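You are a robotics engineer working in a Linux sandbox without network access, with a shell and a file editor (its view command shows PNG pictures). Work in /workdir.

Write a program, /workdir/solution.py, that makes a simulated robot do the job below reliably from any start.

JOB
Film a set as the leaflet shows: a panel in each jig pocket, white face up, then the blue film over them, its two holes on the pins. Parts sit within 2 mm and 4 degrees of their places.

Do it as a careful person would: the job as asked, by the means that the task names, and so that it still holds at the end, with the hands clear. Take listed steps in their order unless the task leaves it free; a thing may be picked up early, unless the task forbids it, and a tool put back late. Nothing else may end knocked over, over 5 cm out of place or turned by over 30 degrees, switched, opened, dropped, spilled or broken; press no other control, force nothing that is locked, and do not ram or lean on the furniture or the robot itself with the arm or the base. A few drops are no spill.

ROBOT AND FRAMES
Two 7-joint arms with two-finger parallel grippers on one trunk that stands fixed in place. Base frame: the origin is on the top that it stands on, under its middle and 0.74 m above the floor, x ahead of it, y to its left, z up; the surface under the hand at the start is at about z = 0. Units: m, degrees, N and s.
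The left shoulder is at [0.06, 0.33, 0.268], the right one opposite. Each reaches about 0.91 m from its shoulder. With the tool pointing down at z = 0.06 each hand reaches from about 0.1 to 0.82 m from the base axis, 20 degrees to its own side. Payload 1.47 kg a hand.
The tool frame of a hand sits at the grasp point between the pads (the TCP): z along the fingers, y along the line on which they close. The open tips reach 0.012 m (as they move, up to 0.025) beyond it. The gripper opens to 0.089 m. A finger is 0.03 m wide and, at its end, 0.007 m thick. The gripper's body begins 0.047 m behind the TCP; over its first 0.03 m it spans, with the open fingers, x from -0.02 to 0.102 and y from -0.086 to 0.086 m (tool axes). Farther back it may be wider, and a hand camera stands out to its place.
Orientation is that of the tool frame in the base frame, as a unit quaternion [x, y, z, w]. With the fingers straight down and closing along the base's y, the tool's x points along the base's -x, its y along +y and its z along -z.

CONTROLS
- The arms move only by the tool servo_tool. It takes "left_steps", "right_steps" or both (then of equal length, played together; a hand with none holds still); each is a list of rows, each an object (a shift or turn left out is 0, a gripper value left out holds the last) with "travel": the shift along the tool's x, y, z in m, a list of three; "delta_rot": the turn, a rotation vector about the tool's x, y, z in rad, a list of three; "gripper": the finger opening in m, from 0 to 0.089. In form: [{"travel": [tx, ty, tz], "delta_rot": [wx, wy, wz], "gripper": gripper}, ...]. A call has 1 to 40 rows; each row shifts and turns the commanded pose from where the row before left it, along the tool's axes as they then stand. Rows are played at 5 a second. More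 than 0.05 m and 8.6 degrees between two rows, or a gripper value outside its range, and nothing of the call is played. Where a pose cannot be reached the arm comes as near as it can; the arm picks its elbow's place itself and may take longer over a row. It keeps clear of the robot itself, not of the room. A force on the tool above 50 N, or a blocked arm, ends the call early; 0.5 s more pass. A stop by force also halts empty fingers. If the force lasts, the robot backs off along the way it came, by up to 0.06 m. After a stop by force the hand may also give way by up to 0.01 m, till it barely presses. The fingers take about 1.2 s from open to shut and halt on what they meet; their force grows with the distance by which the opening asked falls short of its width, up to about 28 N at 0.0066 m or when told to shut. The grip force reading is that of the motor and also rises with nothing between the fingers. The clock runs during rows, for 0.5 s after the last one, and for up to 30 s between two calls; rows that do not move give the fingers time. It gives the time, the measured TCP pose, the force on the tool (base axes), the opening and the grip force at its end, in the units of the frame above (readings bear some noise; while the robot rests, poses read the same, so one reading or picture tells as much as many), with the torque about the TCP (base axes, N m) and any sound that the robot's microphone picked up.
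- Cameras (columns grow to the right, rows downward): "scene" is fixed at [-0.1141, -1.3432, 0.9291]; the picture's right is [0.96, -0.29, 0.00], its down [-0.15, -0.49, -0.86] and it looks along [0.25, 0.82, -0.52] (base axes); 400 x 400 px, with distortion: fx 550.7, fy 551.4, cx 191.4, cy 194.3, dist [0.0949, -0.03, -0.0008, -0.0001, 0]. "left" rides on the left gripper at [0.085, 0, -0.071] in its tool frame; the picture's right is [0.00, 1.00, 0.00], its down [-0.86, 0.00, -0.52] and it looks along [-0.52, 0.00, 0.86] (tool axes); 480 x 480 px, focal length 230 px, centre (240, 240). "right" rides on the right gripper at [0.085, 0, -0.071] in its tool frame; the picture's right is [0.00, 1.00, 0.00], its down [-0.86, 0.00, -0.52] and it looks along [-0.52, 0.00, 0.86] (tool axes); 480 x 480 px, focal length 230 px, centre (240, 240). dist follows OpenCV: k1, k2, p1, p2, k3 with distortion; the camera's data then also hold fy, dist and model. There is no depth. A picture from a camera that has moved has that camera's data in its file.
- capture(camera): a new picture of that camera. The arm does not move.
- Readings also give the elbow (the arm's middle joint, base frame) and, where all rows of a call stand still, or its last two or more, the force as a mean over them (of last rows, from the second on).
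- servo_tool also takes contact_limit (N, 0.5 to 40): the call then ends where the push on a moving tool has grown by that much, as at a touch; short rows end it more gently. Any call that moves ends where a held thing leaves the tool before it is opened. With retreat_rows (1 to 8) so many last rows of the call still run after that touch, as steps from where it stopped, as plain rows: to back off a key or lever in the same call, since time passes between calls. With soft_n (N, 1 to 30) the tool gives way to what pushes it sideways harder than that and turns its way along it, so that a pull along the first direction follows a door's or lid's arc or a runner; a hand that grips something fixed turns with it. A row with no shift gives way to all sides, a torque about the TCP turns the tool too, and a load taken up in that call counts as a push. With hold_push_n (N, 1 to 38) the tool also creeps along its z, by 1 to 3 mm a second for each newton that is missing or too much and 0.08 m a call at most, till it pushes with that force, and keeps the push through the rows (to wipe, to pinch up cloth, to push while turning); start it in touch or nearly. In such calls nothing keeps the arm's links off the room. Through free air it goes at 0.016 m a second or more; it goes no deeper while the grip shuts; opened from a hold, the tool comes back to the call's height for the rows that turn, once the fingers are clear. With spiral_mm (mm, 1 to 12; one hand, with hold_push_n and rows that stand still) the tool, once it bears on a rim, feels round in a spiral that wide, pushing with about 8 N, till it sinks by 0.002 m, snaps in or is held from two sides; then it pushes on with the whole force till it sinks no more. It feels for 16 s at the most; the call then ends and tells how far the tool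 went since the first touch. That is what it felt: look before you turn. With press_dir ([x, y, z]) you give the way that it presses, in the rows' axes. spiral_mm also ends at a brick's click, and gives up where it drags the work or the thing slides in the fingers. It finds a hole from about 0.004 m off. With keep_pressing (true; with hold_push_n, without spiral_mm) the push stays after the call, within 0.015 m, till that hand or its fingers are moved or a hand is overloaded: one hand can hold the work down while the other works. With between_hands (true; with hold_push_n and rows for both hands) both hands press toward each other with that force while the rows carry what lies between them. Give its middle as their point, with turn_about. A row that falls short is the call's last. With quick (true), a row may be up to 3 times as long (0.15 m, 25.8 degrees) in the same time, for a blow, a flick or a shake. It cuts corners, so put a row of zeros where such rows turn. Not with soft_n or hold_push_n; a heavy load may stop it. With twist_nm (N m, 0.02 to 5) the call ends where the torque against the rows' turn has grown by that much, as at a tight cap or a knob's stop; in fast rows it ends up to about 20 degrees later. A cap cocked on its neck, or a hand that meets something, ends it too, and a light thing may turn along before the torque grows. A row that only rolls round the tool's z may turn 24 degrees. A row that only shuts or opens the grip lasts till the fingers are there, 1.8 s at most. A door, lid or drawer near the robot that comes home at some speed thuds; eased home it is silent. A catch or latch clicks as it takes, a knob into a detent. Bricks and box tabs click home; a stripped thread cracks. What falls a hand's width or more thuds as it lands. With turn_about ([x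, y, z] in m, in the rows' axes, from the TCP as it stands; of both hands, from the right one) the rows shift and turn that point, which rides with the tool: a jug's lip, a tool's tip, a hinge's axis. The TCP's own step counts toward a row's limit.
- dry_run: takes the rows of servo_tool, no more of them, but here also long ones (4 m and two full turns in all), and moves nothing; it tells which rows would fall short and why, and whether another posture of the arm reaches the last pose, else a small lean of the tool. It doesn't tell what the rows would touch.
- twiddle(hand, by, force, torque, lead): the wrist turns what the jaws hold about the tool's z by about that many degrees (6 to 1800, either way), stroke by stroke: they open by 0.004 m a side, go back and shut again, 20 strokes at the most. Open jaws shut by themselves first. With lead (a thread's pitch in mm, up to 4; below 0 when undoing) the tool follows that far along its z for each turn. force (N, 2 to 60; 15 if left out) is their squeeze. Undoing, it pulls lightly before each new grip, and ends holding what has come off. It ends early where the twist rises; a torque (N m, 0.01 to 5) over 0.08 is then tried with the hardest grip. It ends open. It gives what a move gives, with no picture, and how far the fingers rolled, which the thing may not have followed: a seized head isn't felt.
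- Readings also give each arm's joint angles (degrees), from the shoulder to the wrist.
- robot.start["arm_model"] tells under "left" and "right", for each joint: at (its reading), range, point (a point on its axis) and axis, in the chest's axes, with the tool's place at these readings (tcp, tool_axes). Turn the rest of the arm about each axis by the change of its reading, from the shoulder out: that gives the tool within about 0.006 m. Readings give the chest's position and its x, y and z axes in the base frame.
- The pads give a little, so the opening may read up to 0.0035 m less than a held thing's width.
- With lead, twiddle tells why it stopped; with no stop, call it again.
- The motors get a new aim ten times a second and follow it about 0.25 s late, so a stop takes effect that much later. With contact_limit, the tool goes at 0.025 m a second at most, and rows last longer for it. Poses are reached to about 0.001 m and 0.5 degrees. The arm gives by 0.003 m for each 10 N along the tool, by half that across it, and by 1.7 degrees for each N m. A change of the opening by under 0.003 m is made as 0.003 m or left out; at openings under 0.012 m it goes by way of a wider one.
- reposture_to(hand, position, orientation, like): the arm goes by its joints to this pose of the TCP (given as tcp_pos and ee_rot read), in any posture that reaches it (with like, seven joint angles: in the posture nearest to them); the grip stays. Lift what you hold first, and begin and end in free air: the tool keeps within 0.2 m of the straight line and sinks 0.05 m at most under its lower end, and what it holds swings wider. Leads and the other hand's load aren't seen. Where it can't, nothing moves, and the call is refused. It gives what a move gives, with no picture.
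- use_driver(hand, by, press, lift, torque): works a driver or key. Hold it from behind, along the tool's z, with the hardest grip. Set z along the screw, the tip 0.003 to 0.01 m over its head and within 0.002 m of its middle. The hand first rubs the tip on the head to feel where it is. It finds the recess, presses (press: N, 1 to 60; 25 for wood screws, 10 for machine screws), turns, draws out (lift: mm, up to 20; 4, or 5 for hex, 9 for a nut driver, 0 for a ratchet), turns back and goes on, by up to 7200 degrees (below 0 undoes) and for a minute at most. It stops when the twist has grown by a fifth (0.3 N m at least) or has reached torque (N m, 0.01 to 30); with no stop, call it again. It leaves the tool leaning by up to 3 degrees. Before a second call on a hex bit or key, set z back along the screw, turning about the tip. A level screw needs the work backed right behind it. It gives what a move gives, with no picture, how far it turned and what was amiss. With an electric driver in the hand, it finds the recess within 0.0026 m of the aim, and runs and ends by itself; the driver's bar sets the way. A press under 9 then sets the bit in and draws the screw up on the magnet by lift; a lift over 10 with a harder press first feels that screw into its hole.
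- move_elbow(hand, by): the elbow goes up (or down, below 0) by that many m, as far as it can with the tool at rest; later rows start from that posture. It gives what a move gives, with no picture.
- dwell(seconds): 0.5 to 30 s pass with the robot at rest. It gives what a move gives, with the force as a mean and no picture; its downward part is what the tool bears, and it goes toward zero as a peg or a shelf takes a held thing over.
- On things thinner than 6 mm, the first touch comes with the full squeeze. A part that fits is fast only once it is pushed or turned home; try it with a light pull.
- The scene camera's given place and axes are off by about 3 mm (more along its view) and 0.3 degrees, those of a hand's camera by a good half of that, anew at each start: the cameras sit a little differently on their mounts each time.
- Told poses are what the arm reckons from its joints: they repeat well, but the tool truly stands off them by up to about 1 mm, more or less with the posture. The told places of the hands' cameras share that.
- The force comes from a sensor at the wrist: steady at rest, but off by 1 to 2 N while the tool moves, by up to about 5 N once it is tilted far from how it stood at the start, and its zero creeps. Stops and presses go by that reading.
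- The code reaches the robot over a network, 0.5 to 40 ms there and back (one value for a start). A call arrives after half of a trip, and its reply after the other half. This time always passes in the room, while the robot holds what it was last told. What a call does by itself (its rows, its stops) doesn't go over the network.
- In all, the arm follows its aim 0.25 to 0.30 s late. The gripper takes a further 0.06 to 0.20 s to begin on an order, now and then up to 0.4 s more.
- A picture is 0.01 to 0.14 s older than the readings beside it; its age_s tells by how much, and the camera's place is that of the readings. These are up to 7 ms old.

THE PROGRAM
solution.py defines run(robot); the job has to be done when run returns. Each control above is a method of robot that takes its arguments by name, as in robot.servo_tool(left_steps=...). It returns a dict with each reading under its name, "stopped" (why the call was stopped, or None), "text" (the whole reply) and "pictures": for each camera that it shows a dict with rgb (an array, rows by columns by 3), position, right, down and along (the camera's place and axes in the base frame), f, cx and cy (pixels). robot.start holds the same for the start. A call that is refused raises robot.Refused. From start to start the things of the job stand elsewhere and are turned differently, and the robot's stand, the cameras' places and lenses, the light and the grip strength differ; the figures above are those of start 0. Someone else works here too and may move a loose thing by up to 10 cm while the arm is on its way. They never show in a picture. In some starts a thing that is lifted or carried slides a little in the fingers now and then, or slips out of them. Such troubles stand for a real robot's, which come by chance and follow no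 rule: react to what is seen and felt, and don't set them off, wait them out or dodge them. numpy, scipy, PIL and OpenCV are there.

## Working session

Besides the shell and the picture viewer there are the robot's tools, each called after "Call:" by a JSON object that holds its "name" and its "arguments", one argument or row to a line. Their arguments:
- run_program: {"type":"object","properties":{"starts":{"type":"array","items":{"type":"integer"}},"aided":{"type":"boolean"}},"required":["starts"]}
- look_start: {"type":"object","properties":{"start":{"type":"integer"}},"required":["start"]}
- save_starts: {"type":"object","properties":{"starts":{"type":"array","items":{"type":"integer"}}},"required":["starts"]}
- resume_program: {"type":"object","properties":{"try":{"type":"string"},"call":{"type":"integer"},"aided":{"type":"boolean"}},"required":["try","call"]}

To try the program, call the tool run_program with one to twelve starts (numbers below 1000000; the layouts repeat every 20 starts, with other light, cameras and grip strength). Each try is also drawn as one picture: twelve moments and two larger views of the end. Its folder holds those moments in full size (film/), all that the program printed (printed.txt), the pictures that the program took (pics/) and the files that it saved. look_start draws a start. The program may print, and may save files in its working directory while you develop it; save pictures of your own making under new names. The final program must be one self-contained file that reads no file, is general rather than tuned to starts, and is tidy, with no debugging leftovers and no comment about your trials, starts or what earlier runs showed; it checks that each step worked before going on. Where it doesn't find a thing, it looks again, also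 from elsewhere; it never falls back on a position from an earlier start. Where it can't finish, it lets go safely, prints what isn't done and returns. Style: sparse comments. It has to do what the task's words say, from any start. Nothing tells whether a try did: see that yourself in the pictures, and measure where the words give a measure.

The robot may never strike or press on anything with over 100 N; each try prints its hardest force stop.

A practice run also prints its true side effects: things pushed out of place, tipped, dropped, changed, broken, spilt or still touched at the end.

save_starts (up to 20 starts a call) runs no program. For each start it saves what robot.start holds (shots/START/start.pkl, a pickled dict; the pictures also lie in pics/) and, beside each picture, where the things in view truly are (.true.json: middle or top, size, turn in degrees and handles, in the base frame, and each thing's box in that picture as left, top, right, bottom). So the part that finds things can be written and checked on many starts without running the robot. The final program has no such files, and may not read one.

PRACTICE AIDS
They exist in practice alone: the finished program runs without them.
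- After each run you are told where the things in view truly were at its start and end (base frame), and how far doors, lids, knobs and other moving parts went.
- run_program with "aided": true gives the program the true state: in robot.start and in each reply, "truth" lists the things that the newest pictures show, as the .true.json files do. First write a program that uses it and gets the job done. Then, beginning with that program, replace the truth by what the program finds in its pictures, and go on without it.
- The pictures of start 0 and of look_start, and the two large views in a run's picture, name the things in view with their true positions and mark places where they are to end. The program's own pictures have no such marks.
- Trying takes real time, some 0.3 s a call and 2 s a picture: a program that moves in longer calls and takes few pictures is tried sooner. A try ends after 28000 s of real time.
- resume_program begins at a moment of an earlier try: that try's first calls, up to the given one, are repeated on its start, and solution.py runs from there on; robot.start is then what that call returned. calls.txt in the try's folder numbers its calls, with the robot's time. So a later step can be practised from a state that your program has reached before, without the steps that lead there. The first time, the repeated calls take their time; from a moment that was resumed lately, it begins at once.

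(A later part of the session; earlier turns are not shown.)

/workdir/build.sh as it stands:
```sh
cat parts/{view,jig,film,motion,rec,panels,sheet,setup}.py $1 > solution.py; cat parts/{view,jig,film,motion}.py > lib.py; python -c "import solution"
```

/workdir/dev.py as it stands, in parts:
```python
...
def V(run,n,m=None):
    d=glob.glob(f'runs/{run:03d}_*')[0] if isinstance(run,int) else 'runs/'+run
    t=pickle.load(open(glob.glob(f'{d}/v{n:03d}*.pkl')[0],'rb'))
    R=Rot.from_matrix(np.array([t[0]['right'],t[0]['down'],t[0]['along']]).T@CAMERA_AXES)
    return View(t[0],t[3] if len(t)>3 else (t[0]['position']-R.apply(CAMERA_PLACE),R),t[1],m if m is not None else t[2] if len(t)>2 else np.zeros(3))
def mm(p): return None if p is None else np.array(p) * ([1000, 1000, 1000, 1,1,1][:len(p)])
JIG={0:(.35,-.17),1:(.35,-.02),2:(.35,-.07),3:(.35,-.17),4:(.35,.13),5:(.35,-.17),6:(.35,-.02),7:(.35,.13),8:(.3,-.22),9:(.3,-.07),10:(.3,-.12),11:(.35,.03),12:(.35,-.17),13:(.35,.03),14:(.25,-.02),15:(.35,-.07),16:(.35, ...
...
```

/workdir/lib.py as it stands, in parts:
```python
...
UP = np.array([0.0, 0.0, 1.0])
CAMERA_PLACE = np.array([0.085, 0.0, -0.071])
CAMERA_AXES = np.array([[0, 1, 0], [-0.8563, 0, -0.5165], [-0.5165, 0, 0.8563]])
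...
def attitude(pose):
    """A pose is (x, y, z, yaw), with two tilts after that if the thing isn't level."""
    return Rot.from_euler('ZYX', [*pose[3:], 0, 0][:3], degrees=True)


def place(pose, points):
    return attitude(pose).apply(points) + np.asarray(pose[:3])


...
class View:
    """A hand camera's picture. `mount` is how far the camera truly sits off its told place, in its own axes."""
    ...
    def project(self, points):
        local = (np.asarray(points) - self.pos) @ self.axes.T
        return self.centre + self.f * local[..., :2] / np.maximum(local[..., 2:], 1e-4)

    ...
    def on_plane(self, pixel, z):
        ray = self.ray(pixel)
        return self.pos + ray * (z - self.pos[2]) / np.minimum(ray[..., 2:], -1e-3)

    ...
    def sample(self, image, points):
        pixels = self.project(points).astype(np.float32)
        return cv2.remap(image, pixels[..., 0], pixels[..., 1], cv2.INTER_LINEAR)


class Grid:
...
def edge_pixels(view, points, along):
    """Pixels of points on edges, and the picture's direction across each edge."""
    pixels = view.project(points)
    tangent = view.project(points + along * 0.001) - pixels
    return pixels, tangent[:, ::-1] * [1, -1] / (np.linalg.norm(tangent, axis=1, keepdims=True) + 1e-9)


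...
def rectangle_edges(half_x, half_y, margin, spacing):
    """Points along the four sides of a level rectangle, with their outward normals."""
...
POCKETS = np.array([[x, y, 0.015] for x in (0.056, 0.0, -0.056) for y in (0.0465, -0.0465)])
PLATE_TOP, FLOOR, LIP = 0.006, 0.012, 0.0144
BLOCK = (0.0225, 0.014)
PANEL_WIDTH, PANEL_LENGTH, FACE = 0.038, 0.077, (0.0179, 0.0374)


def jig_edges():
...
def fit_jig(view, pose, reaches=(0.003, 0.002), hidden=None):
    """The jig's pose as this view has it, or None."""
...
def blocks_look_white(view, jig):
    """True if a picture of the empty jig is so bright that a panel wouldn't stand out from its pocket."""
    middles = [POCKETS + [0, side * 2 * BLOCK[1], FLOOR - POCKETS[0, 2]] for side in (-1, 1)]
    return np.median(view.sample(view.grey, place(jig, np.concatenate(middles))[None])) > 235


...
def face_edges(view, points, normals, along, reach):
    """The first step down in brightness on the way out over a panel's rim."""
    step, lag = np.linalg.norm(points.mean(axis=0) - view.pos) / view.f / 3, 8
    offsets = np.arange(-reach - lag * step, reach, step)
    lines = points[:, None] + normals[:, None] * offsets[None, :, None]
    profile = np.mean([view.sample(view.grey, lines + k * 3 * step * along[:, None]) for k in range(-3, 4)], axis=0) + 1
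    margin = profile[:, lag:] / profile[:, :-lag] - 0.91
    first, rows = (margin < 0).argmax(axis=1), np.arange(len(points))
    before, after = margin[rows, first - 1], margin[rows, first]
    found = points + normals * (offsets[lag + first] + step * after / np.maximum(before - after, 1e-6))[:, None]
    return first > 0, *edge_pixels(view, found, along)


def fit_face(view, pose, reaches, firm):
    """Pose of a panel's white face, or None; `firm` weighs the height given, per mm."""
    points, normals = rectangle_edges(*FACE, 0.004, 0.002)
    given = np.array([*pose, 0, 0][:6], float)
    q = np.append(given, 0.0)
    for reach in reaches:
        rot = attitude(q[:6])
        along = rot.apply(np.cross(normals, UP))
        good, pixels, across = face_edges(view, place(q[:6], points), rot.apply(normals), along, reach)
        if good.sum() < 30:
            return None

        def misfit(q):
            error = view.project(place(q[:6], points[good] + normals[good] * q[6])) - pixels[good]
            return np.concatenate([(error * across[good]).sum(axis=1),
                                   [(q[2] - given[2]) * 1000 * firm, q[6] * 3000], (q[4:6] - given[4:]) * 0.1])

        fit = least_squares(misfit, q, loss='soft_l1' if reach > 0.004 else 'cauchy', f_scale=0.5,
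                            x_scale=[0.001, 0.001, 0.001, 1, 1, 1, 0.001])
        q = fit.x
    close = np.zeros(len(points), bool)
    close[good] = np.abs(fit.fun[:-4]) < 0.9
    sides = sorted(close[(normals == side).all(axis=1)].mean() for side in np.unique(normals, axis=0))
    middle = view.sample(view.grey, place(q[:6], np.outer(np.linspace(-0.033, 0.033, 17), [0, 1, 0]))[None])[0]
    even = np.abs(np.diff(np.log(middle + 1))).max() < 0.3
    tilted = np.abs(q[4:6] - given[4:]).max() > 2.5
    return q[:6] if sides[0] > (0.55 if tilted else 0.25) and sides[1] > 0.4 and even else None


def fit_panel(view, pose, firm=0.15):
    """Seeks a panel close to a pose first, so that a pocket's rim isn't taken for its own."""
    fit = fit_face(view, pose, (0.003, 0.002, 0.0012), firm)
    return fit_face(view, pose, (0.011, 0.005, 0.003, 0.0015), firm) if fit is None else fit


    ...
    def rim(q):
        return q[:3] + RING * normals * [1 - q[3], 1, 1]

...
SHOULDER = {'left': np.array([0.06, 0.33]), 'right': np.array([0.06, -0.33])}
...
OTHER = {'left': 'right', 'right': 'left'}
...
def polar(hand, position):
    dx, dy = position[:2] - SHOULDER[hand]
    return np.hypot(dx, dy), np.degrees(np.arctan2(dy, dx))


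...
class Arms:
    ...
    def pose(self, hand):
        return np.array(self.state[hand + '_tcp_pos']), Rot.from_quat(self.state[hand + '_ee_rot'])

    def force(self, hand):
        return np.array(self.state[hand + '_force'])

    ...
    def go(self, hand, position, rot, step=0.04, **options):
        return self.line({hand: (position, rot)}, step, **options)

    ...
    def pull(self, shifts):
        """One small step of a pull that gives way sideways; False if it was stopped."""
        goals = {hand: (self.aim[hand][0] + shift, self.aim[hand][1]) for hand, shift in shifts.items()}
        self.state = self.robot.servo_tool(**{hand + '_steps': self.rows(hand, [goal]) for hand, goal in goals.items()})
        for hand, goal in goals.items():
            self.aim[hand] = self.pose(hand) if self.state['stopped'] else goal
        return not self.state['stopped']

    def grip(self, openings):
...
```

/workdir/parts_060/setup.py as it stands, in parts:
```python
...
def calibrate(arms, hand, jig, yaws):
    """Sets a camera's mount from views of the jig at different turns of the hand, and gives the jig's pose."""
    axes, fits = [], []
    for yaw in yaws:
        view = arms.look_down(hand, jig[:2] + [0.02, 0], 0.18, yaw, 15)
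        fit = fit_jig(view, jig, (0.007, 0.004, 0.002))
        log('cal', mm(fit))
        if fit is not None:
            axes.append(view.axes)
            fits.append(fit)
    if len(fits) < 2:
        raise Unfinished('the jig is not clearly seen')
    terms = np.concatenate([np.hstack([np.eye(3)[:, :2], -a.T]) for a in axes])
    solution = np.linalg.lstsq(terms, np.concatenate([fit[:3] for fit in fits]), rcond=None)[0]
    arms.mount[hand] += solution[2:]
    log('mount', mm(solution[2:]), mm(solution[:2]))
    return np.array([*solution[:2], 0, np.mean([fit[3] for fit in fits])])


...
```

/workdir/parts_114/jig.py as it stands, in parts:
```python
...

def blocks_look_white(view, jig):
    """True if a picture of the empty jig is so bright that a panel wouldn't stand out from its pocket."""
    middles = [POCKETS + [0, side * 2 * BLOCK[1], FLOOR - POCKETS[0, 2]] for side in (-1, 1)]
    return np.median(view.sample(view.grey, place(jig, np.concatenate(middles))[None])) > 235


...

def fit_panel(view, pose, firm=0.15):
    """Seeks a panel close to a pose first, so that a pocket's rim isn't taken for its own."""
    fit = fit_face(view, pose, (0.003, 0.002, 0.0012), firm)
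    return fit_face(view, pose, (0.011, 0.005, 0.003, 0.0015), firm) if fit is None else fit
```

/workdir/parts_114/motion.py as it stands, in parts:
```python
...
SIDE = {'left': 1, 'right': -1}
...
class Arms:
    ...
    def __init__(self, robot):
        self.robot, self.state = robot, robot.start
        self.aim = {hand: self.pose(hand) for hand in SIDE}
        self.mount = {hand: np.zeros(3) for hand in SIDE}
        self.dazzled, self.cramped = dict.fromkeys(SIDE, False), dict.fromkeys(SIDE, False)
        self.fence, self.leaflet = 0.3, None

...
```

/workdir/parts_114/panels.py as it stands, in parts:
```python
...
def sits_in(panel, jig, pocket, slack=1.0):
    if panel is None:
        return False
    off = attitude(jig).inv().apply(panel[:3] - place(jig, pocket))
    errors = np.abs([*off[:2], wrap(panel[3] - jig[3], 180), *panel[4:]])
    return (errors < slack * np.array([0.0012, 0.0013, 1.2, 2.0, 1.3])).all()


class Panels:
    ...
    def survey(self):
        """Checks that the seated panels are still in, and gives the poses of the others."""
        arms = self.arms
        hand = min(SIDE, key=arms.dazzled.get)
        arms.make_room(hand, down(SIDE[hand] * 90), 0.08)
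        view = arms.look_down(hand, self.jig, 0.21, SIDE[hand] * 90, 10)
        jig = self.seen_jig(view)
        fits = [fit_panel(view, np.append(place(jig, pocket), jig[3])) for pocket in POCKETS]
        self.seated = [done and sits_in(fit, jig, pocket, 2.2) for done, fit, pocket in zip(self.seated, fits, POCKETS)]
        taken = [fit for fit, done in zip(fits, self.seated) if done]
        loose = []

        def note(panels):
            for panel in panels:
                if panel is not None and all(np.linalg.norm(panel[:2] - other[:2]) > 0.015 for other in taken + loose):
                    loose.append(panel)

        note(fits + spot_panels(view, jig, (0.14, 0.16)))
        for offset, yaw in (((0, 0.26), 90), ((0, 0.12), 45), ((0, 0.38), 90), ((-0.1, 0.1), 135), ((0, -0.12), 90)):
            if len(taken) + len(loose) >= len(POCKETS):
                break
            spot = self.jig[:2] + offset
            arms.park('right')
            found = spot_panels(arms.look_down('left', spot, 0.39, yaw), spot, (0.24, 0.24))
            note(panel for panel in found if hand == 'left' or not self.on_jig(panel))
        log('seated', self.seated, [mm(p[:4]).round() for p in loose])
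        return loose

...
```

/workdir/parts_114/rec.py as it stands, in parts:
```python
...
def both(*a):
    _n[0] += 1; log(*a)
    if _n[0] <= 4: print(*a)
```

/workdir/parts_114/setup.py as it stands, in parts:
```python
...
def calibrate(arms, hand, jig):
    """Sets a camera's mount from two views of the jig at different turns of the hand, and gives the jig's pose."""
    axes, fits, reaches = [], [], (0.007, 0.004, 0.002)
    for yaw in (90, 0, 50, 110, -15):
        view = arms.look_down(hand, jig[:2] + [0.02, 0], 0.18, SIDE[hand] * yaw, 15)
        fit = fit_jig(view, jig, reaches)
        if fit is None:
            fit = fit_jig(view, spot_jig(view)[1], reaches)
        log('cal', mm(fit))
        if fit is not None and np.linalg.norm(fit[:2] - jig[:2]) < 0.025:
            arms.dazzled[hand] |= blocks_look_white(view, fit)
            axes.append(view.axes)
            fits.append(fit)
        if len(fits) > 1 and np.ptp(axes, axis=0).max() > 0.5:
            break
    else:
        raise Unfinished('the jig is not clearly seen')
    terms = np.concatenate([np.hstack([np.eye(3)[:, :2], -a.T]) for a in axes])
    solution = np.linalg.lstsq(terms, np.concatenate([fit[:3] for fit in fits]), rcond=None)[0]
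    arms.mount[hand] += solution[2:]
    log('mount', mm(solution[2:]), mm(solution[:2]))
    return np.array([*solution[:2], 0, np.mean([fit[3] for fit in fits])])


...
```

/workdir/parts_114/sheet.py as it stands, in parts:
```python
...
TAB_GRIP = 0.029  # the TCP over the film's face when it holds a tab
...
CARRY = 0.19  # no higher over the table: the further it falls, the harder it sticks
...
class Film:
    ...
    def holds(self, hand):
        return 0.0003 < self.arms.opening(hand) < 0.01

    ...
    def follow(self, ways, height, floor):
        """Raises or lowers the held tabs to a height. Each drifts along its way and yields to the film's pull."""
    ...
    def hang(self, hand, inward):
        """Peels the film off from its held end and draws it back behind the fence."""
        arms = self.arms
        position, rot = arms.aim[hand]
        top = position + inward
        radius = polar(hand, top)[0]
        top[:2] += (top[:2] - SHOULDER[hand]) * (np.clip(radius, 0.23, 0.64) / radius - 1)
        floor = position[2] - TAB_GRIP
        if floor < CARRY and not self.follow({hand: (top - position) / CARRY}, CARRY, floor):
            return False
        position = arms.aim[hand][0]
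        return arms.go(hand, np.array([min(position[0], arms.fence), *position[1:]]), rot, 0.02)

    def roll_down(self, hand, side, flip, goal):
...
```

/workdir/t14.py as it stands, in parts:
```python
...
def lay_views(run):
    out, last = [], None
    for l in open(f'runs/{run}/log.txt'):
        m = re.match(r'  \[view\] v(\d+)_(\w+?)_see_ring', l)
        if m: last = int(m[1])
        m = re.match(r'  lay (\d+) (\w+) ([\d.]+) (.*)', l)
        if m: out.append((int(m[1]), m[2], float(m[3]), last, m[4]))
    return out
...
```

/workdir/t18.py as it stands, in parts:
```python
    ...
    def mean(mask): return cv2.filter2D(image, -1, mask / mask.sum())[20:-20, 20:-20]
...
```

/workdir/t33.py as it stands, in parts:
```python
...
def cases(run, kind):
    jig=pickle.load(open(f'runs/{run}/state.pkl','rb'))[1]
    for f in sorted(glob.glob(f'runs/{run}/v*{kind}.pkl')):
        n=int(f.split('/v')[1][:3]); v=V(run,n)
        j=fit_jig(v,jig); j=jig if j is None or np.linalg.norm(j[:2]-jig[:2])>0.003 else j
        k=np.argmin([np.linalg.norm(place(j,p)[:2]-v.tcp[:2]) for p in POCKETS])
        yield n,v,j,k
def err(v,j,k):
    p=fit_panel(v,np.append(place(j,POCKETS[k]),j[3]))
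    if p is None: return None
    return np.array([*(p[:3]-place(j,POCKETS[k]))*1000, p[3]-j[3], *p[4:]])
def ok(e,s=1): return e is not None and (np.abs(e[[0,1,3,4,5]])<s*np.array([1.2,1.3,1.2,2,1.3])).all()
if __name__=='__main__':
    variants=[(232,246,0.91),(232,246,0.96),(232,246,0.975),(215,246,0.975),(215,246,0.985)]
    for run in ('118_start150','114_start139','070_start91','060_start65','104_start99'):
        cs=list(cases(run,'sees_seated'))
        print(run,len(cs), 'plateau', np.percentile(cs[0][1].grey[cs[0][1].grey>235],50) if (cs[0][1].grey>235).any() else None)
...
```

```bash
cd /workdir && cat > t34.py <<'EOF'
from t33 import *
def build(top, lo, hi, w7, m7):
    def face_edges(view, points, normals, along, reach):
        step, lag = np.linalg.norm(points.mean(axis=0) - view.pos) / view.f / 3, 8
        offsets = np.arange(-reach - lag * step, reach, step)
        lines = points[:, None] + normals[:, None] * offsets[None, :, None]
        profile = np.mean([view.sample(view.grey, lines + k * 3 * step * along[:, None]) for k in range(-3, 4)], axis=0) + 1
        margin = profile[:, lag:] / profile[:, :-lag] - np.interp(profile[:, :-lag], (232,246), (0.91, top))
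        first, rows = (margin < 0).argmax(axis=1), np.arange(len(points))
        before, after = margin[rows, first - 1], margin[rows, first]
        found = points + normals * (offsets[lag + first] + step * after / np.maximum(before - after, 1e-6))[:, None]
        return first > 0, np.interp(profile[rows, first], (lo, hi), (0, 1)), *edge_pixels(view, found, along)
    def fit_face(view, pose, reaches, firm):
        points, normals = rectangle_edges(*FACE, 0.004, 0.002)
        given = np.array([*pose, 0, 0][:6], float)
        q = np.append(given, [0.0, m7])
        for reach in reaches:
            rot = attitude(q[:6])
            along = rot.apply(np.cross(normals, UP))
            grown = points if reach > 0.0016 else points + normals * (glare * q[7])[:, None]
            good, glare, pixels, across = face_edges(view, place(q[:6], grown), rot.apply(normals), along, reach)
            if good.sum() < 30:
                return None
            def misfit(q):
                error = view.project(place(q[:6], points + normals * (q[6] + glare * q[7])[:, None])) - pixels
                return np.concatenate([(error * across).sum(axis=1)[good],
                                       [(q[2] - given[2]) * 1000 * firm, q[6] * 3000, (q[7] - m7) * w7], (q[4:6] - given[4:]) * 0.1])
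            fit = least_squares(misfit, q, loss='soft_l1' if reach > 0.004 else 'cauchy', f_scale=0.5,
                                x_scale=[0.001, 0.001, 0.001, 1, 1, 1, 0.001, 0.001])
            q = fit.x
        close = np.zeros(len(points), bool)
        close[good] = np.abs(fit.fun[:-5]) < 0.9
        sides = sorted(close[(normals == side).all(axis=1)].mean() for side in np.unique(normals, axis=0))
        middle = view.sample(view.grey, place(q[:6], np.outer(np.linspace(-0.033, 0.033, 17), [0, 1, 0]))[None])[0]
        even = np.abs(np.diff(np.log(middle + 1))).max() < 0.3
        tilted = np.abs(q[4:6] - given[4:]).max() > 2.5
        build.q=q
        return q[:6] if sides[0] > (0.55 if tilted else 0.25) and sides[1] > 0.4 and even else None
    return fit_face
def takes(run):
    L=open(f'runs/{run}/log.txt').read().split('\n')
    for i,l in enumerate(L):
        if '_take t=' in l and L[i+1].startswith('panel') and L[i-1].startswith(('choose','  [short')):
            g=np.array([float(x) for x in L[i+1].split('[')[1].split(']')[0].split()])
            if len(g)==4 and g[2]==15: yield V(run,int(l.split()[1][1:4])), g/[1000,1000,1000,1]
if __name__=='__main__':
    old=lib.fit_face
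    variants=[None,(0.91,240,250,1000,0.0005),(0.96,240,250,1000,0.0005),(0.96,244,251,500,0.0005),(0.94,244,251,500,0.0005)]
    for run in ('118_start150','114_start139','070_start91','060_start65','104_start99'):
        cs=list(cases(run,'sees_seated')); ts=list(takes(run))
        print(run,len(cs),len(ts))
        for var in variants:
            lib.fit_face=old if var is None else build(*var)
            es=[err(*c[1:]) for c in cs]
            a=np.array([e for e in es if e is not None])
            t=[fit_panel(v,g,0.05) for v,g in ts]; b=np.array([[p[2]*1000-15,p[4],p[5]] for p in t if p is not None])
            print('  ',var,''.join('-' if e is None else 'T' if ok(e) else 'f' for e in es), np.sqrt((a**2).mean(0)).round(1),'take',len(b),np.sqrt((b**2).mean(0)).round(1))
EOF
python t34.py
```

```text
118_start150 24 17
   None f--fffTfT-Tfff-TTTTTf-TT [0.3 0.9 3.6 0.2 1.  2.4] take 15 [4.5 1.2 2.5]
   (0.91, 240, 250, 1000, 0.0005) f--f-fTTT-TffTfTTTTTf-TT [0.4 0.8 2.8 0.2 0.9 2. ] take 16 [2.  1.2 1.3]
   (0.96, 240, 250, 1000, 0.0005) ffffffTTTfTTfTfTTTTTTfTT [0.3 0.8 3.3 0.2 1.4 2.7] take 16 [2.5 1.1 1.5]
   (0.96, 244, 251, 500, 0.0005) ffffffTTTfTTfTfTTTTTTfTT [0.3 0.7 3.2 0.2 1.6 2.7] take 16 [2.5 1.2 1.5]
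   (0.94, 244, 251, 500, 0.0005) f-TfffTTTfTTfTfTTTTTffTT [0.3 0.7 2.5 0.2 1.6 1.9] take 16 [2.8 1.1 1.6]
114_start139 17 7
   None TTTTT--ffffTffffT [0.3 0.8 2.8 0.2 1.  1.6] take 7 [1.4 0.5 0.5]
   (0.91, 240, 250, 1000, 0.0005) TTTTT--ffffTffffT [0.3 0.8 2.6 0.2 0.9 1.5] take 7 [1.  0.4 0.4]
   (0.96, 240, 250, 1000, 0.0005) TTTTT--fffTTTffTT [0.3 0.5 1.9 0.2 0.8 1.2] take 7 [0.9 0.6 0.4]
   (0.96, 244, 251, 500, 0.0005) TTTTT--ffTTTTffTT [0.3 0.5 1.9 0.2 0.8 1.2] take 7 [0.8 0.6 0.4]
   (0.94, 244, 251, 500, 0.0005) TTTTT--fffTTfffTT [0.3 0.6 2.1 0.2 0.8 1.3] take 7 [0.9 0.5 0.4]
070_start91 5 0
   None TTTTT [0.3 0.1 0.2 0.2 0.4 0.2] take 0 nan
   (0.91, 240, 250, 1000, 0.0005) TTTTT [0.3 0.1 0.2 0.2 0.4 0.2] take 0 nan
   (0.96, 240, 250, 1000, 0.0005) TTTTT [0.3 0.2 0.3 0.2 0.5 0.3] take 0 nan
   (0.96, 244, 251, 500, 0.0005) TTTTT [0.3 0.3 0.5 0.2 0.5 0.3] take 0 nan
   (0.94, 244, 251, 500, 0.0005) TTTTT [0.3 0.2 0.4 0.2 0.5 0.3] take 0 nan
060_start65 10 10
   None TTTTTTTTTT [0.3 0.5 1.2 0.1 0.5 0.5] take 10 [2.8 0.7 1.1]
   (0.91, 240, 250, 1000, 0.0005) TTTTTTTTTT [0.3 0.3 0.2 0.1 0.5 0.3] take 10 [2.2 0.9 0.9]
   (0.96, 240, 250, 1000, 0.0005) TTTTTTTTTT [0.3 0.3 0.4 0.1 0.4 0.4] take 10 [1.3 1.1 0.6]
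   (0.96, 244, 251, 500, 0.0005) TTTTTTTTTT [0.3 0.4 0.5 0.2 0.4 0.4] take 10 [1.3 1.1 0.6]
   (0.94, 244, 251, 500, 0.0005) TTTTTTTTTT [0.3 0.3 0.3 0.1 0.5 0.4] take 10 [1.5 1.  0.7]
104_start99 6 7
   None TTTTTT [0.2 0.3 0.4 0.3 0.7 0.3] take 7 [2.1 0.7 4. ]
   (0.91, 240, 250, 1000, 0.0005) TTTTTT [0.2 0.3 0.4 0.3 0.7 0.3] take 7 [2.  0.7 4. ]
   (0.96, 240, 250, 1000, 0.0005) TTTTTT [0.2 0.3 0.5 0.3 0.7 0.2] take 7 [2.  0.7 4. ]
   (0.96, 244, 251, 500, 0.0005) TTTTTT [0.2 0.3 0.5 0.3 0.7 0.2] take 7 [2.  0.7 4. ]
   (0.94, 244, 251, 500, 0.0005) TTTTTT [0.2 0.3 0.5 0.3 0.7 0.2] take 7 [2.  0.7 4. ]/workdir/t34.py:57: RuntimeWarning: Mean of empty slice.
  print('  ',var,''.join('-' if e is None else 'T' if ok(e) else 'f' for e in es), np.sqrt((a**2).mean(0)).round(1),'take',len(b),np.sqrt((b**2).mean(0)).round(1))
numpy/_core/_methods.py:144: RuntimeWarning: invalid value encountered in scalar divide
  ret = ret.dtype.type(ret / rcount)
```

```bash
cd /workdir && cat > t35.py <<'EOF'
from t33 import *
def level(v,jig):
    middles=[POCKETS+[0,s*2*BLOCK[1],FLOOR-POCKETS[0,2]] for s in (-1,1)]
    return np.median(v.sample(v.grey,place(jig,np.concatenate(middles))[None]))
def load(f):
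    import json
    j=json.load(open(f[:-4]+'.json')); j['rgb']=cv2.imread(f)[:,:,::-1]
    for k in ('position','right','down','along'): j[k]=np.array(j[k])
    R=Rot.from_matrix(np.array([j['right'],j['down'],j['along']]).T@CAMERA_AXES)
    return View(j,(j['position']-R.apply(CAMERA_PLACE),R),0.089,np.zeros(3))
rows=[];seen=set()
for d in sorted(glob.glob('runs/*_start*'),reverse=True):
    st=int(d.split('start')[1])
    if st in seen or int(d[5:8])<56 or st%20==0 or int(d[5:8]) in (114,117): continue
    jig=np.array([*JIG[st%20],0,0.])
    cal={'left':[],'right':[]}; sv=[]
    for f in sorted(glob.glob(d+'/pics/*t.png'))[:34]:
        v=load(f); h='left' if 'left' in f else 'right'
        near=np.linalg.norm(v.on_plane(v.centre+[0,-0.3*v.f],0)[:2]-jig[:2])
        if abs(v.pos[2]-0.18)<0.004 and near<0.03: cal[h].append(level(v,jig))
        if abs(v.pos[2]-0.21)<0.004 and near<0.01 and not sv and cal['left']: sv.append((h,level(v,jig)))
    if cal['left'] and cal['right'] and sv:
        seen.add(st); rows.append((round(max(cal['left'])),round(max(cal['right'])),sv[0][0][0],round(sv[0][1]),st,len(open(d+'/calls.txt').readlines())))
rows.sort(reverse=True); print(len(rows)); print(rows[:24])
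print(sorted(rows,key=lambda r:-r[1])[:8])
EOF
python t35.py
```

```text
119
[(254, 197, 'r', 194, 139, 355), (219, 239, 'l', 231, 91, 467), (213, 174, 'l', 217, 150, 503), (200, 181, 'l', 209, 65, 390), (193, 194, 'l', 188, 99, 415), (192, 158, 'l', 174, 56, 319), (191, 171, 'l', 184, 19, 314), (187, 151, 'l', 173, 77, 526), (184, 173, 'l', 178, 137, 319), (184, 173, 'l', 178, 72, 372), (184, 168, 'l', 158, 54, 380), (184, 166, 'l', 192, 50, 407), (183, 166, 'l', 184, 152, 335), (182, 176, 'l', 171, 96, 318), (180, 169, 'l', 174, 83, 331), (178, 170, 'l', 184, 95, 427), (178, 163, 'l', 180, 130, 314), (177, 175, 'l', 161, 51, 325), (174, 182, 'l', 188, 121, 402), (174, 166, 'l', 173, 41, 321), (174, 165, 'l', 159, 122, 297), (174, 163, 'l', 159, 53, 389), (173, 158, 'l', 154, 16, 339), (172, 173, 'l', 175, 62, 351)]
[(219, 239, 'l', 231, 91, 467), (160, 206, 'l', 153, 76, 355), (165, 199, 'l', 158, 14, 318), (254, 197, 'r', 194, 139, 355), (137, 195, 'l', 150, 128, 316), (193, 194, 'l', 188, 99, 415), (163, 184, 'l', 164, 118, 371), (174, 182, 'l', 188, 121, 402)]
```

```bash
cd /workdir && cp lib.py lib_prev.py && python - <<'EOF'
def sub(p, pairs):
    s=open(p).read()
    for a,b in pairs:
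        assert s.count(a)==1,(p,a)
        s=s.replace(a,b)
    open(p,'w').write(s)
sub('parts/jig.py',[
("[None])) > 235","[None])) > 205"),
('''    """The first step down in brightness on the way out over a panel's rim."""''',
 '''    """The first step down in brightness on the way out over a panel's rim, and how burnt out the face is there."""'''),
("    margin = profile[:, lag:] / profile[:, :-lag] - 0.91\n",
 "    margin = profile[:, lag:] / profile[:, :-lag] - np.interp(profile[:, :-lag], (232, 246), (0.91, 0.96))\n"),
("    return first > 0, *edge_pixels(view, found, along)\n",
 "    return first > 0, np.interp(profile[rows, first], (240, 250), (0, 1)), *edge_pixels(view, found, along)\n"),
("    q = np.append(given, 0.0)\n","    q = np.append(given, [0.0, BLOOM])\n"),
("        good, pixels, across = face_edges(","        good, glare, pixels, across = face_edges("),
('''            error = view.project(place(q[:6], points[good] + normals[good] * q[6])) - pixels[good]
            return np.concatenate([(error * across[good]).sum(axis=1),
                                   [(q[2] - given[2]) * 1000 * firm, q[6] * 3000], (q[4:6] - given[4:]) * 0.1])
''','''            error = view.project(place(q[:6], points + normals * (q[6] + glare * q[7])[:, None])) - pixels
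            priors = [(q[2] - given[2]) * 1000 * firm, *(q[4:6] - given[4:]) * 0.1, q[6] * 3000, (q[7] - BLOOM) * 1000]
            return np.append((error * across).sum(axis=1)[good], priors)
'''),
("x_scale=[0.001, 0.001, 0.001, 1, 1, 1, 0.001])","x_scale=[0.001, 0.001, 0.001, 1, 1, 1, 0.001, 0.001])"),
("fit.fun[:-4]","fit.fun[:-5]"),
("PANEL_WIDTH, PANEL_LENGTH, FACE = 0.038, 0.077, (0.0179, 0.0374)\n",
 "PANEL_WIDTH, PANEL_LENGTH, FACE = 0.038, 0.077, (0.0179, 0.0374)\nBLOOM = 0.0005  # a burnt-out face looks about so much larger all round\n"),
])
sub('parts/motion.py',[
('''        """One small step of a pull that gives way sideways; False if it was stopped."""''',
 '''        """One small step of a pull, in which the arms may lag under load. False if it was stopped or fell short."""'''),
('''        for hand, goal in goals.items():
            self.aim[hand] = self.pose(hand) if self.state['stopped'] else goal
        return not self.state['stopped']
''','''        short = {hand: True for hand, goal in goals.items()
                 if np.linalg.norm(self.pose(hand)[0] - goal[0]) > 0.01 + 0.0005 * np.linalg.norm(self.force(hand))}
        if short: both('  [pull short]', short, self.state['stopped'], [(mm(self.pose(h)[0]), self.force(h)) for h in short])
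        for hand, goal in goals.items():
            self.aim[hand] = self.pose(hand) if self.state['stopped'] or hand in short else goal
        if not self.state['stopped']:
            self.cramped.update(short)
        return not (self.state['stopped'] or short)
'''),
])
sub('parts/sheet.py',[
('''        radius = polar(hand, top)[0]
        top[:2] += (top[:2] - SHOULDER[hand]) * (np.clip(radius, 0.23, 0.64) / radius - 1)
        floor = position[2] - TAB_GRIP
        if floor < CARRY and not self.follow({hand: (top - position) / CARRY}, CARRY, floor):
            return False
        position = arms.aim[hand][0]
        return arms.go(hand, np.array([min(position[0], arms.fence), *position[1:]]), rot, 0.02)
''','''        for owner, limits in ((OTHER[hand], (0.27, np.inf)), (hand, (0.23, 0.64))):
            radius = polar(owner, top)[0]
            top[:2] += (top[:2] - SHOULDER[owner]) * (np.clip(radius, *limits) / radius - 1)
        floor = position[2] - TAB_GRIP
        freed = floor >= CARRY or self.follow({hand: (top - position) / CARRY}, CARRY, floor)
        x, y, z = arms.aim[hand][0]
        if not freed and not (arms.cramped[hand] and z > 0.15):  # nearly free, it is better laid down than dropped
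            return False
        arms.go(hand, np.array([min(x, arms.fence), y, max(z, CARRY + TAB_GRIP)]), rot, 0.02)
        return self.holds(hand) and not arms.state['stopped']
'''),
])
EOF
bash build.sh && cp solution.py dev_build.py && cp final_e.py solution.py && cat > t36.py <<'EOF'
from t34 import *
import lib_prev, warnings
warnings.simplefilter('ignore')
tot={'old':[0,0],'new':[0,0]}; diffs=[]; tk={'old':[],'new':[]}; sv=[0,0,0]
seen=set()
for d in sorted(glob.glob('runs/*_start*'),reverse=True):
    run=d[5:]; st=int(run.split('start')[1])
    if st in seen or int(run[:3])<60 or st in (139,150) or not os.path.exists(d+'/state.pkl'): continue
    cs=list(cases(run,'sees_seated'))
    if not cs: continue
    seen.add(st)
    for n,v,j,k in cs:
        r={}
        for name,m in (('old',lib_prev),('new',lib)):
            p=m.fit_panel(v,np.append(place(j,POCKETS[k]),j[3]))
            e=None if p is None else np.array([*(p[:3]-place(j,POCKETS[k]))*1000, p[3]-j[3], *p[4:]])
            r[name]=bool(ok(e)); tot[name][r[name]]+=1
        if r['old']!=r['new']: diffs.append((run,n,r))
    for v,g in takes(run):
        for name,m in (('old',lib_prev),('new',lib)):
            p=m.fit_panel(v,g,0.05); tk[name].append([np.nan]*3 if p is None else [p[2]*1000-15,p[4],p[5]])
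    for n,v,j,_ in cases(run,'survey'):
        if abs(v.pos[2]-0.21)>0.01: continue
        for k in range(6):
            g=np.append(place(j,POCKETS[k]),j[3]); r=[]
            for m in (lib_prev,lib):
                p=m.fit_panel(v,g); r.append(0 if p is None else 1+bool(ok(np.array([*(p[:3]-g[:3])*1000,p[3]-j[3],*p[4:]]),2.2)))
            sv[r[1]]+=1
            if r[0]!=r[1]: diffs.append((run,n,k,r))
print(len(seen),tot,sv,diffs)
for k,a in tk.items(): a=np.array(a); print(k,len(a),np.isnan(a[:,0]).sum(),np.nanpercentile(np.abs(a),[50,90],axis=0).round(2).tolist())
EOF
python t36.py
```

```text
27 {'old': [4, 169], 'new': [4, 169]} [170, 10, 324] [('062_start81', 39, 4, [2, 1]), ('060_start65', 39, 3, [2, 1]), ('060_start65', 39, 4, [2, 1]), ('060_start65', 50, 0, [0, 1]), ('060_start65', 50, 1, [0, 1])]
old 162 0 [[0.36, 0.31, 0.23], [1.11, 0.76, 0.61]]
new 162 0 [[0.37, 0.33, 0.25], [1.23, 0.9, 0.61]]
```

```bash
cd /workdir && cat > t37.py <<'EOF'
from t34 import *
import lib_prev
np.set_printoptions(precision=1)
ims=[]
for run,n,ks in (('062_start81',39,[4]),('060_start65',39,[3,4]),('060_start65',50,[0,1])):
    v=V(run,n); jig=pickle.load(open(f'runs/{run}/state.pkl','rb'))[1]; j=fit_jig(v,jig); j=jig if j is None else j
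    for k in ks:
        out=[]
        for var in (None,(0.91,240,250,1000,0.0005),(0.94,240,250,1000,0.0005),(0.96,240,250,1000,0.0005)):
            lib.fit_face=lib_prev.fit_face if var is None else build(*var)
            e=err(v,j,k); out.append(None if e is None else e.round(1).tolist())
        print(run,n,k,*out)
    ims.append(cv2.resize(v.rgb[20:300,100:380,::-1],(560,560),interpolation=cv2.INTER_CUBIC))
cv2.imwrite('v/a.png',np.hstack(ims))
EOF
python t37.py
```

```text
062_start81 39 4 [0.4, -0.8, 0.6, 0.1, 0.7, 0.1] [0.1, -0.7, -1.6, 0.1, 10.9, 0.9] [-0.4, -0.2, -3.4, 0.0, 10.9, 1.7] [-0.7, 0.1, -4.7, -0.0, 10.9, 2.3]
060_start65 39 3 [-0.4, -0.0, 8.8, -0.2, 1.0, -2.6] [-0.5, -0.0, 8.9, -0.2, 0.8, -2.3] [-0.4, -0.7, -0.7, -0.2, 4.1, -1.5] [-0.4, -1.0, -4.2, -0.2, 7.0, -1.0]
060_start65 39 4 [0.8, -2.1, 4.5, 0.5, 1.0, -1.3] [1.2, -2.5, 5.9, 0.6, 1.7, -1.6] [1.5, -2.7, 6.7, 0.7, 1.9, -2.1] [1.7, -2.9, 7.3, 0.7, 3.3, -2.4]
060_start65 50 0 None [-6.9, -6.7, 23.4, -1.0, -8.7, -8.9] [-6.6, -6.4, 22.1, -1.0, -9.2, -8.6] [-2.4, -2.5, 7.9, -0.7, -6.9, -3.8]
060_start65 50 1 None [-0.9, 0.8, 2.5, -0.2, -2.5, 0.2] None None
```

View /workdir/v/a.png

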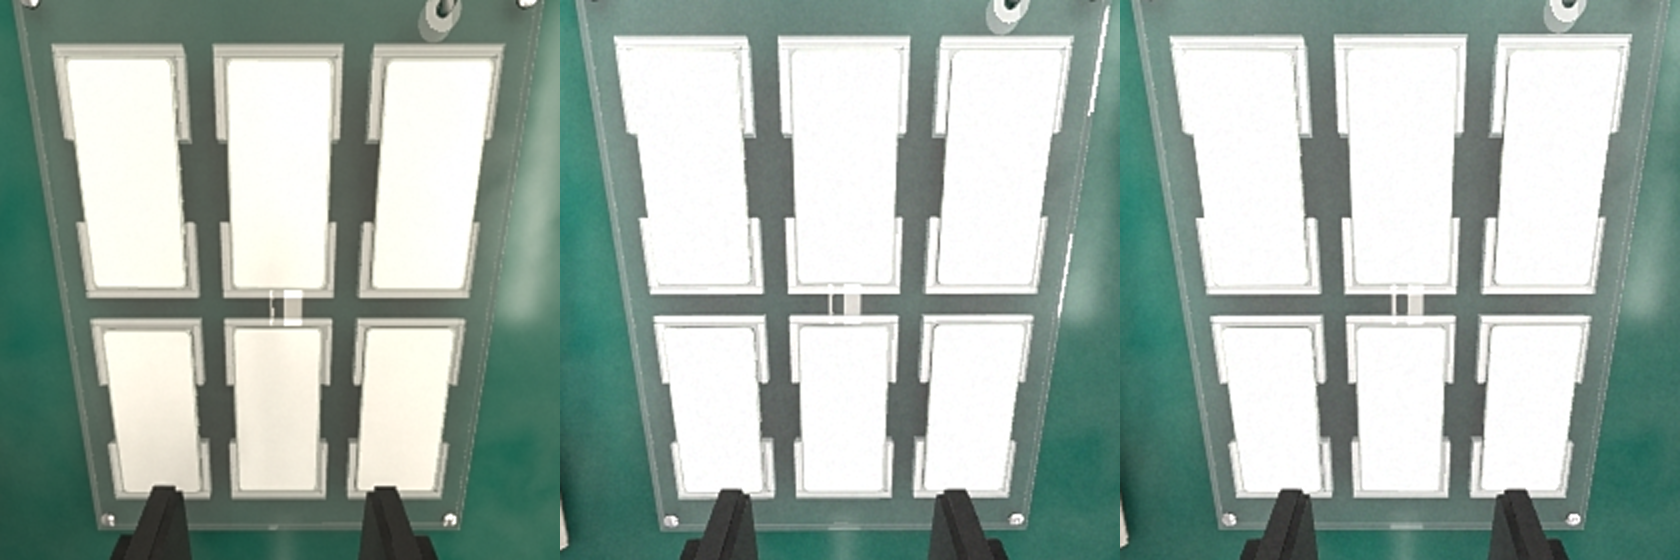

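```bash
cd /workdir && python - <<'EOF'
def sub(p, pairs):
    s=open(p).read()
    for a,b in pairs:
        assert s.count(a)==1,(p,a)
        s=s.replace(a,b)
    open(p,'w').write(s)
sub('parts/jig.py',[
('''def blocks_look_white(view, jig):
    """True if a picture of the empty jig is so bright that a panel wouldn't stand out from its pocket."""''',
'''def dazzle(view, jig):
    """From 0 to 1: how hard a panel would be to tell from its pocket, going by a picture of the empty jig."""'''),
("    return np.median(view.sample(view.grey, place(jig, np.concatenate(middles))[None])) > 205",
 "    return np.interp(np.median(view.sample(view.grey, place(jig, np.concatenate(middles))[None])), (190, 210), (0, 1))"),
('''def fit_face(view, pose, reaches, firm):
    """Pose of a panel's white face, or None; `firm` weighs the height given, per mm."""''',
'''def fit_face(view, pose, reaches, firm, level):
    """Pose of a panel's white face, or None; `firm` weighs the height given, per mm, and `level` the tilts."""'''),
("            priors = [(q[2] - given[2]) * 1000 * firm, *(q[4:6] - given[4:]) * 0.1, q[6] * 3000, (q[7] - BLOOM) * 1000]\n",
 "            priors = (q - expected)[[2, 4, 5, 6, 7]] * [1000 * firm, level, level, 3000, 1000]\n"),
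("    given = np.array([*pose, 0, 0][:6], float)\n    q = np.append(given, [0.0, BLOOM])\n",
 "    q = expected = np.append([*pose, 0, 0][:6], [0.0, BLOOM])\n"),
("    tilted = np.abs(q[4:6] - given[4:]).max() > 2.5","    tilted = np.abs(q - expected)[4:6].max() > 2.5"),
("def fit_panel(view, pose, firm=0.15):","def fit_panel(view, pose, firm=0.15, level=0.1):"),
("(0.003, 0.002, 0.0012), firm)","(0.003, 0.002, 0.0012), firm, level)"),
("(0.011, 0.005, 0.003, 0.0015), firm)","(0.011, 0.005, 0.003, 0.0015), firm, level)"),
])
sub('parts/setup.py',[("arms.dazzled[hand] |= blocks_look_white(view, fit)","arms.dazzled[hand] = max(arms.dazzled[hand], dazzle(view, fit))")])
sub('parts/motion.py',[("dict.fromkeys(SIDE, False), dict.fromkeys(SIDE, False)","dict.fromkeys(SIDE, 0.0), dict.fromkeys(SIDE, False)")])
sub('parts/panels.py',[
('''        fits = [fit_panel(view, np.append(place(jig, pocket), jig[3])) for pocket in POCKETS]
        self.seated = [done and sits_in(fit, jig, pocket, 2.2) for done, fit, pocket in zip(self.seated, fits, POCKETS)]
''','''        fits = []
        for index, pocket in enumerate(POCKETS):
            pose = np.append(place(jig, pocket), jig[3])
            fit = fit_panel(view, pose)
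            if self.seated[index] and not sits_in(fit, jig, pocket, 2.2):
                flat = fit_panel(view, pose, 5, 5)  # from this high up, glare passes for a tilt
                self.seated[index] = sits_in(flat, jig, pocket, 1.2)
                fit = flat if self.seated[index] else fit
            fits.append(fit)
'''),
])
EOF
bash build.sh && cp solution.py dev_build.py && cp final_e.py solution.py && cat > t38.py <<'EOF'
from t33 import *
import warnings
warnings.simplefilter('ignore')
def e(p,g): return None if p is None else np.array([*(p[:3]-g[:3])*1000,p[3]-g[3],*p[4:]])
cnt={}; seen=set()
for d in sorted(glob.glob('runs/*_start*'),reverse=True):
    run=d[5:]; st=int(run.split('start')[1])
    if st in seen or int(run[:3])<60 or not os.path.exists(d+'/state.pkl'): continue
    cs=[c for c in cases(run,'survey') if abs(c[1].pos[2]-0.21)<0.01]
    if not cs: continue
    seen.add(st)
    for n,v,j,_ in cs:
        s=''
        for k in range(6):
            g=np.append(place(j,POCKETS[k]),j[3])
            a,b=e(fit_panel(v,g),g),e(fit_panel(v,g,5,5),g)
            c=('-' if a is None else 'T' if ok(a,2.2) else 'f')+('-' if b is None else 'T' if ok(b,1.2) else 'f')
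            cnt[c]=cnt.get(c,0)+1; s+=c+' '
        if any(c not in ('TT','--') for c in s.split()): print(run,n,s)
print(cnt)
EOF
python t38.py
```

```text
118_start150 70 T- -- TT -- -- -- 
118_start150 80 TT -T -- TT -- -- 
118_start150 85 -T TT -- TT -- -- 
118_start150 96 fT TT TT -- -- -- 
118_start150 99 -- f- -- -- -- -- 
118_start150 103 fT TT TT -- -- -- 
118_start150 122 fT -- TT TT -- -- 
118_start150 128 -- TT fT TT -- -- 
118_start150 135 -T -- TT TT -- -- 
114_start139 70 TT TT TT TT fT TT 
114_start139 86 TT TT TT TT TT fT 
062_start81 39 TT TT TT TT fT TT 
062_start75 49 fT TT TT TT TT TT 
062_start72 42 fT TT TT TT TT TT 
062_start72 47 TT TT TT TT fT TT 
062_start72 52 TT TT TT TT fT TT 
061_start68 32 TT TT TT TT Tf -- 
061_start46 19 TT ff -- -- -- -- 
060_start65 39 -T -T TT fT fT TT 
060_start65 50 fT fT TT TT TT TT 
060_start62 47 TT TT TT TT TT Tf 
{'--': 266, 'TT': 405, 'T-': 1, '-T': 5, 'fT': 15, 'f-': 1, 'Tf': 2, 'ff': 1}
```

```bash
cd /workdir && bash build.sh && grep -c "def dazzle" solution.py && ls runs | tail -2
```

```text
1
117_start154
118_start150
```

Call:
{"name": "run_program", "arguments": {
  "starts": [150,154,139]
}}

```text
start 150: the program ran to its end; ended at 488 s after 358 calls; force stops 0; side effects: none; picture: runs/119_start150/film.png
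truly, at the start (base frame, m): framed light panel middle [0.369, 0.201, 0.014], turned -90.0 degrees; framed light panel middle [0.364, 0.105, 0.014], turned -83.0 degrees; framed light panel middle [0.292, 0.2, 0.014], turned -90.0 degrees; framed light panel middle [0.305, 0.102, 0.014], turned -86.0 degrees; framed light panel middle [0.228, 0.203, 0.014], turned -89.0 degrees; framed light panel middle [0.246, 0.106, 0.014], turned -92.0 degrees; blue tabbed film middle [0.03, -0.561, 0.013], turned -135.0 degrees; filming leaflet middle [0.533, -0.071, 0.133], turned -95.0 degrees
truly, at the end (base frame, m): blue tabbed film middle [0.3, -0.12, 0.03], turned -90.0 degrees
  [short] left [220. 530. 330.] 4.3 0.7  [-106.2, 99.9, 155.2, 126.2, -47.2, 145.0, -53.2]
  ring (array([ 1.68, -5.13,  8.23]), array([-0.17,  0.12, -0.  ]))
  ring (array([ 2.01,  7.18, 11.44]), array([-0.61, -0.28, -0.  ]))
Done: six panels are seated and the film lies on both pins.

start 154: the program ran to its end; ended at 524 s after 398 calls; force stops 0; side effects: none; picture: runs/119_start154/film.png
truly, at the start (base frame, m): framed light panel middle [0.319, 0.295, 0.014], turned -86.0 degrees; framed light panel middle [0.317, 0.199, 0.014], turned -90.0 degrees; framed light panel middle [0.253, 0.297, 0.014], turned -91.0 degrees; framed light panel middle [0.255, 0.199, 0.014], turned -86.0 degrees; framed light panel middle [0.19, 0.298, 0.014], turned -90.0 degrees; framed light panel middle [0.185, 0.196, 0.014], turned -91.0 degrees; blue tabbed film middle [0.409, -0.361, 0.016], turned -7.0 degrees; filming leaflet middle [0.487, 0.015, 0.133], turned -91.0 degrees
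truly, at the end (base frame, m): blue tabbed film middle [0.251, -0.02, 0.028], turned -90.0 degrees
  [short] right [189.11 298.61  63.  ] 267.0 0.1 (row 1: the arm would meet the other arm; short by 0.038 m and 0.0 degrees) [-50.3, -39.6, 101.1, 82.2, 51.0, 73.1, -38.8]
  [short] left [250.59  82.59 229.  ] 0.8 0.4 stopped in row 12 (right hand): the held thing left the tool; the commanded pose is now th [15.6, -37.0, 31.2, 144.7, 19.7, 69.4, -145.6]
  [short] right [ 250.64 -122.91  229.  ] 1.0 0.6 stopped in row 12 (right hand): the held thing left the tool; the commanded pose is now th [66.0, -39.9, -15.6, 149.8, -10.6, 69.7, -122.8]
  ring (array([ 0.85, -1.56,  1.77]), array([ 0.48, -0.44,  0.  ]))
Done: six panels are seated and the film lies on both pins.

start 139: the program ran to its end; ended at 540 s after 349 calls; force stops 0; side effects: none; picture: runs/119_start139/film.png
truly, at the start (base frame, m): framed light panel middle [0.328, 0.244, 0.014], turned -88.0 degrees; framed light panel middle [0.317, 0.149, 0.014], turned -90.0 degrees; framed light panel middle [0.249, 0.252, 0.014], turned -92.0 degrees; framed light panel middle [0.261, 0.154, 0.014], turned -93.0 degrees; framed light panel middle [0.186, 0.246, 0.014], turned -93.0 degrees; framed light panel middle [0.176, 0.148, 0.014], turned -82.0 degrees; blue tabbed film middle [-0.013, -0.539, 0.013], turned -34.0 degrees; filming leaflet middle [0.488, -0.019, 0.133], turned -86.0 degrees
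truly, at the end (base frame, m): framed light panel middle [0.195, -0.024, 0.014], turned -90.0 degrees; framed light panel middle [0.306, -0.024, 0.014], turned -90.0 degrees; framed light panel middle [0.283, 0.064, 0.007], turned -90.0 degrees; framed light panel middle [0.306, -0.117, 0.014], turned -90.0 degrees; framed light panel middle [0.194, -0.116, 0.014], turned -90.0 degrees; framed light panel middle [0.25, -0.024, 0.014], turned -90.0 degrees; blue tabbed film middle [-0.013, -0.539, 0.013], turned -34.0 degrees
  [short] left [ 250.58 -116.87   64.09] 105.4 0.3 stopped in row 8 (left hand): the held thing left the tool; the commanded pose is now the  [12.7, 26.7, 52.4, 121.7, -32.2, 65.5, 175.2]
  LOST
  [short] right [175.54 187.64 328.6 ] 175.6 24.6 (row 25: joint 1 at its end (1 is at the shoulder); short by 0.037 m and 3.0 degrees) [174.6, -31.7, -92.2, 88.4, -25.7, 106.5, -159.9]
  [short] right [187.27 246.69  63.  ] 334.3 24.1 (row 1: joint 1 at its end (1 is at the shoulder); short by 0.029 m and 2.0 degrees) [175.5, -32.3, -92.7, 89.1, -26.2, 105.6, -159.7]
Not done: the panels are not all seated and the film is not on the pins (1 of the pockets could not be filled).
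```

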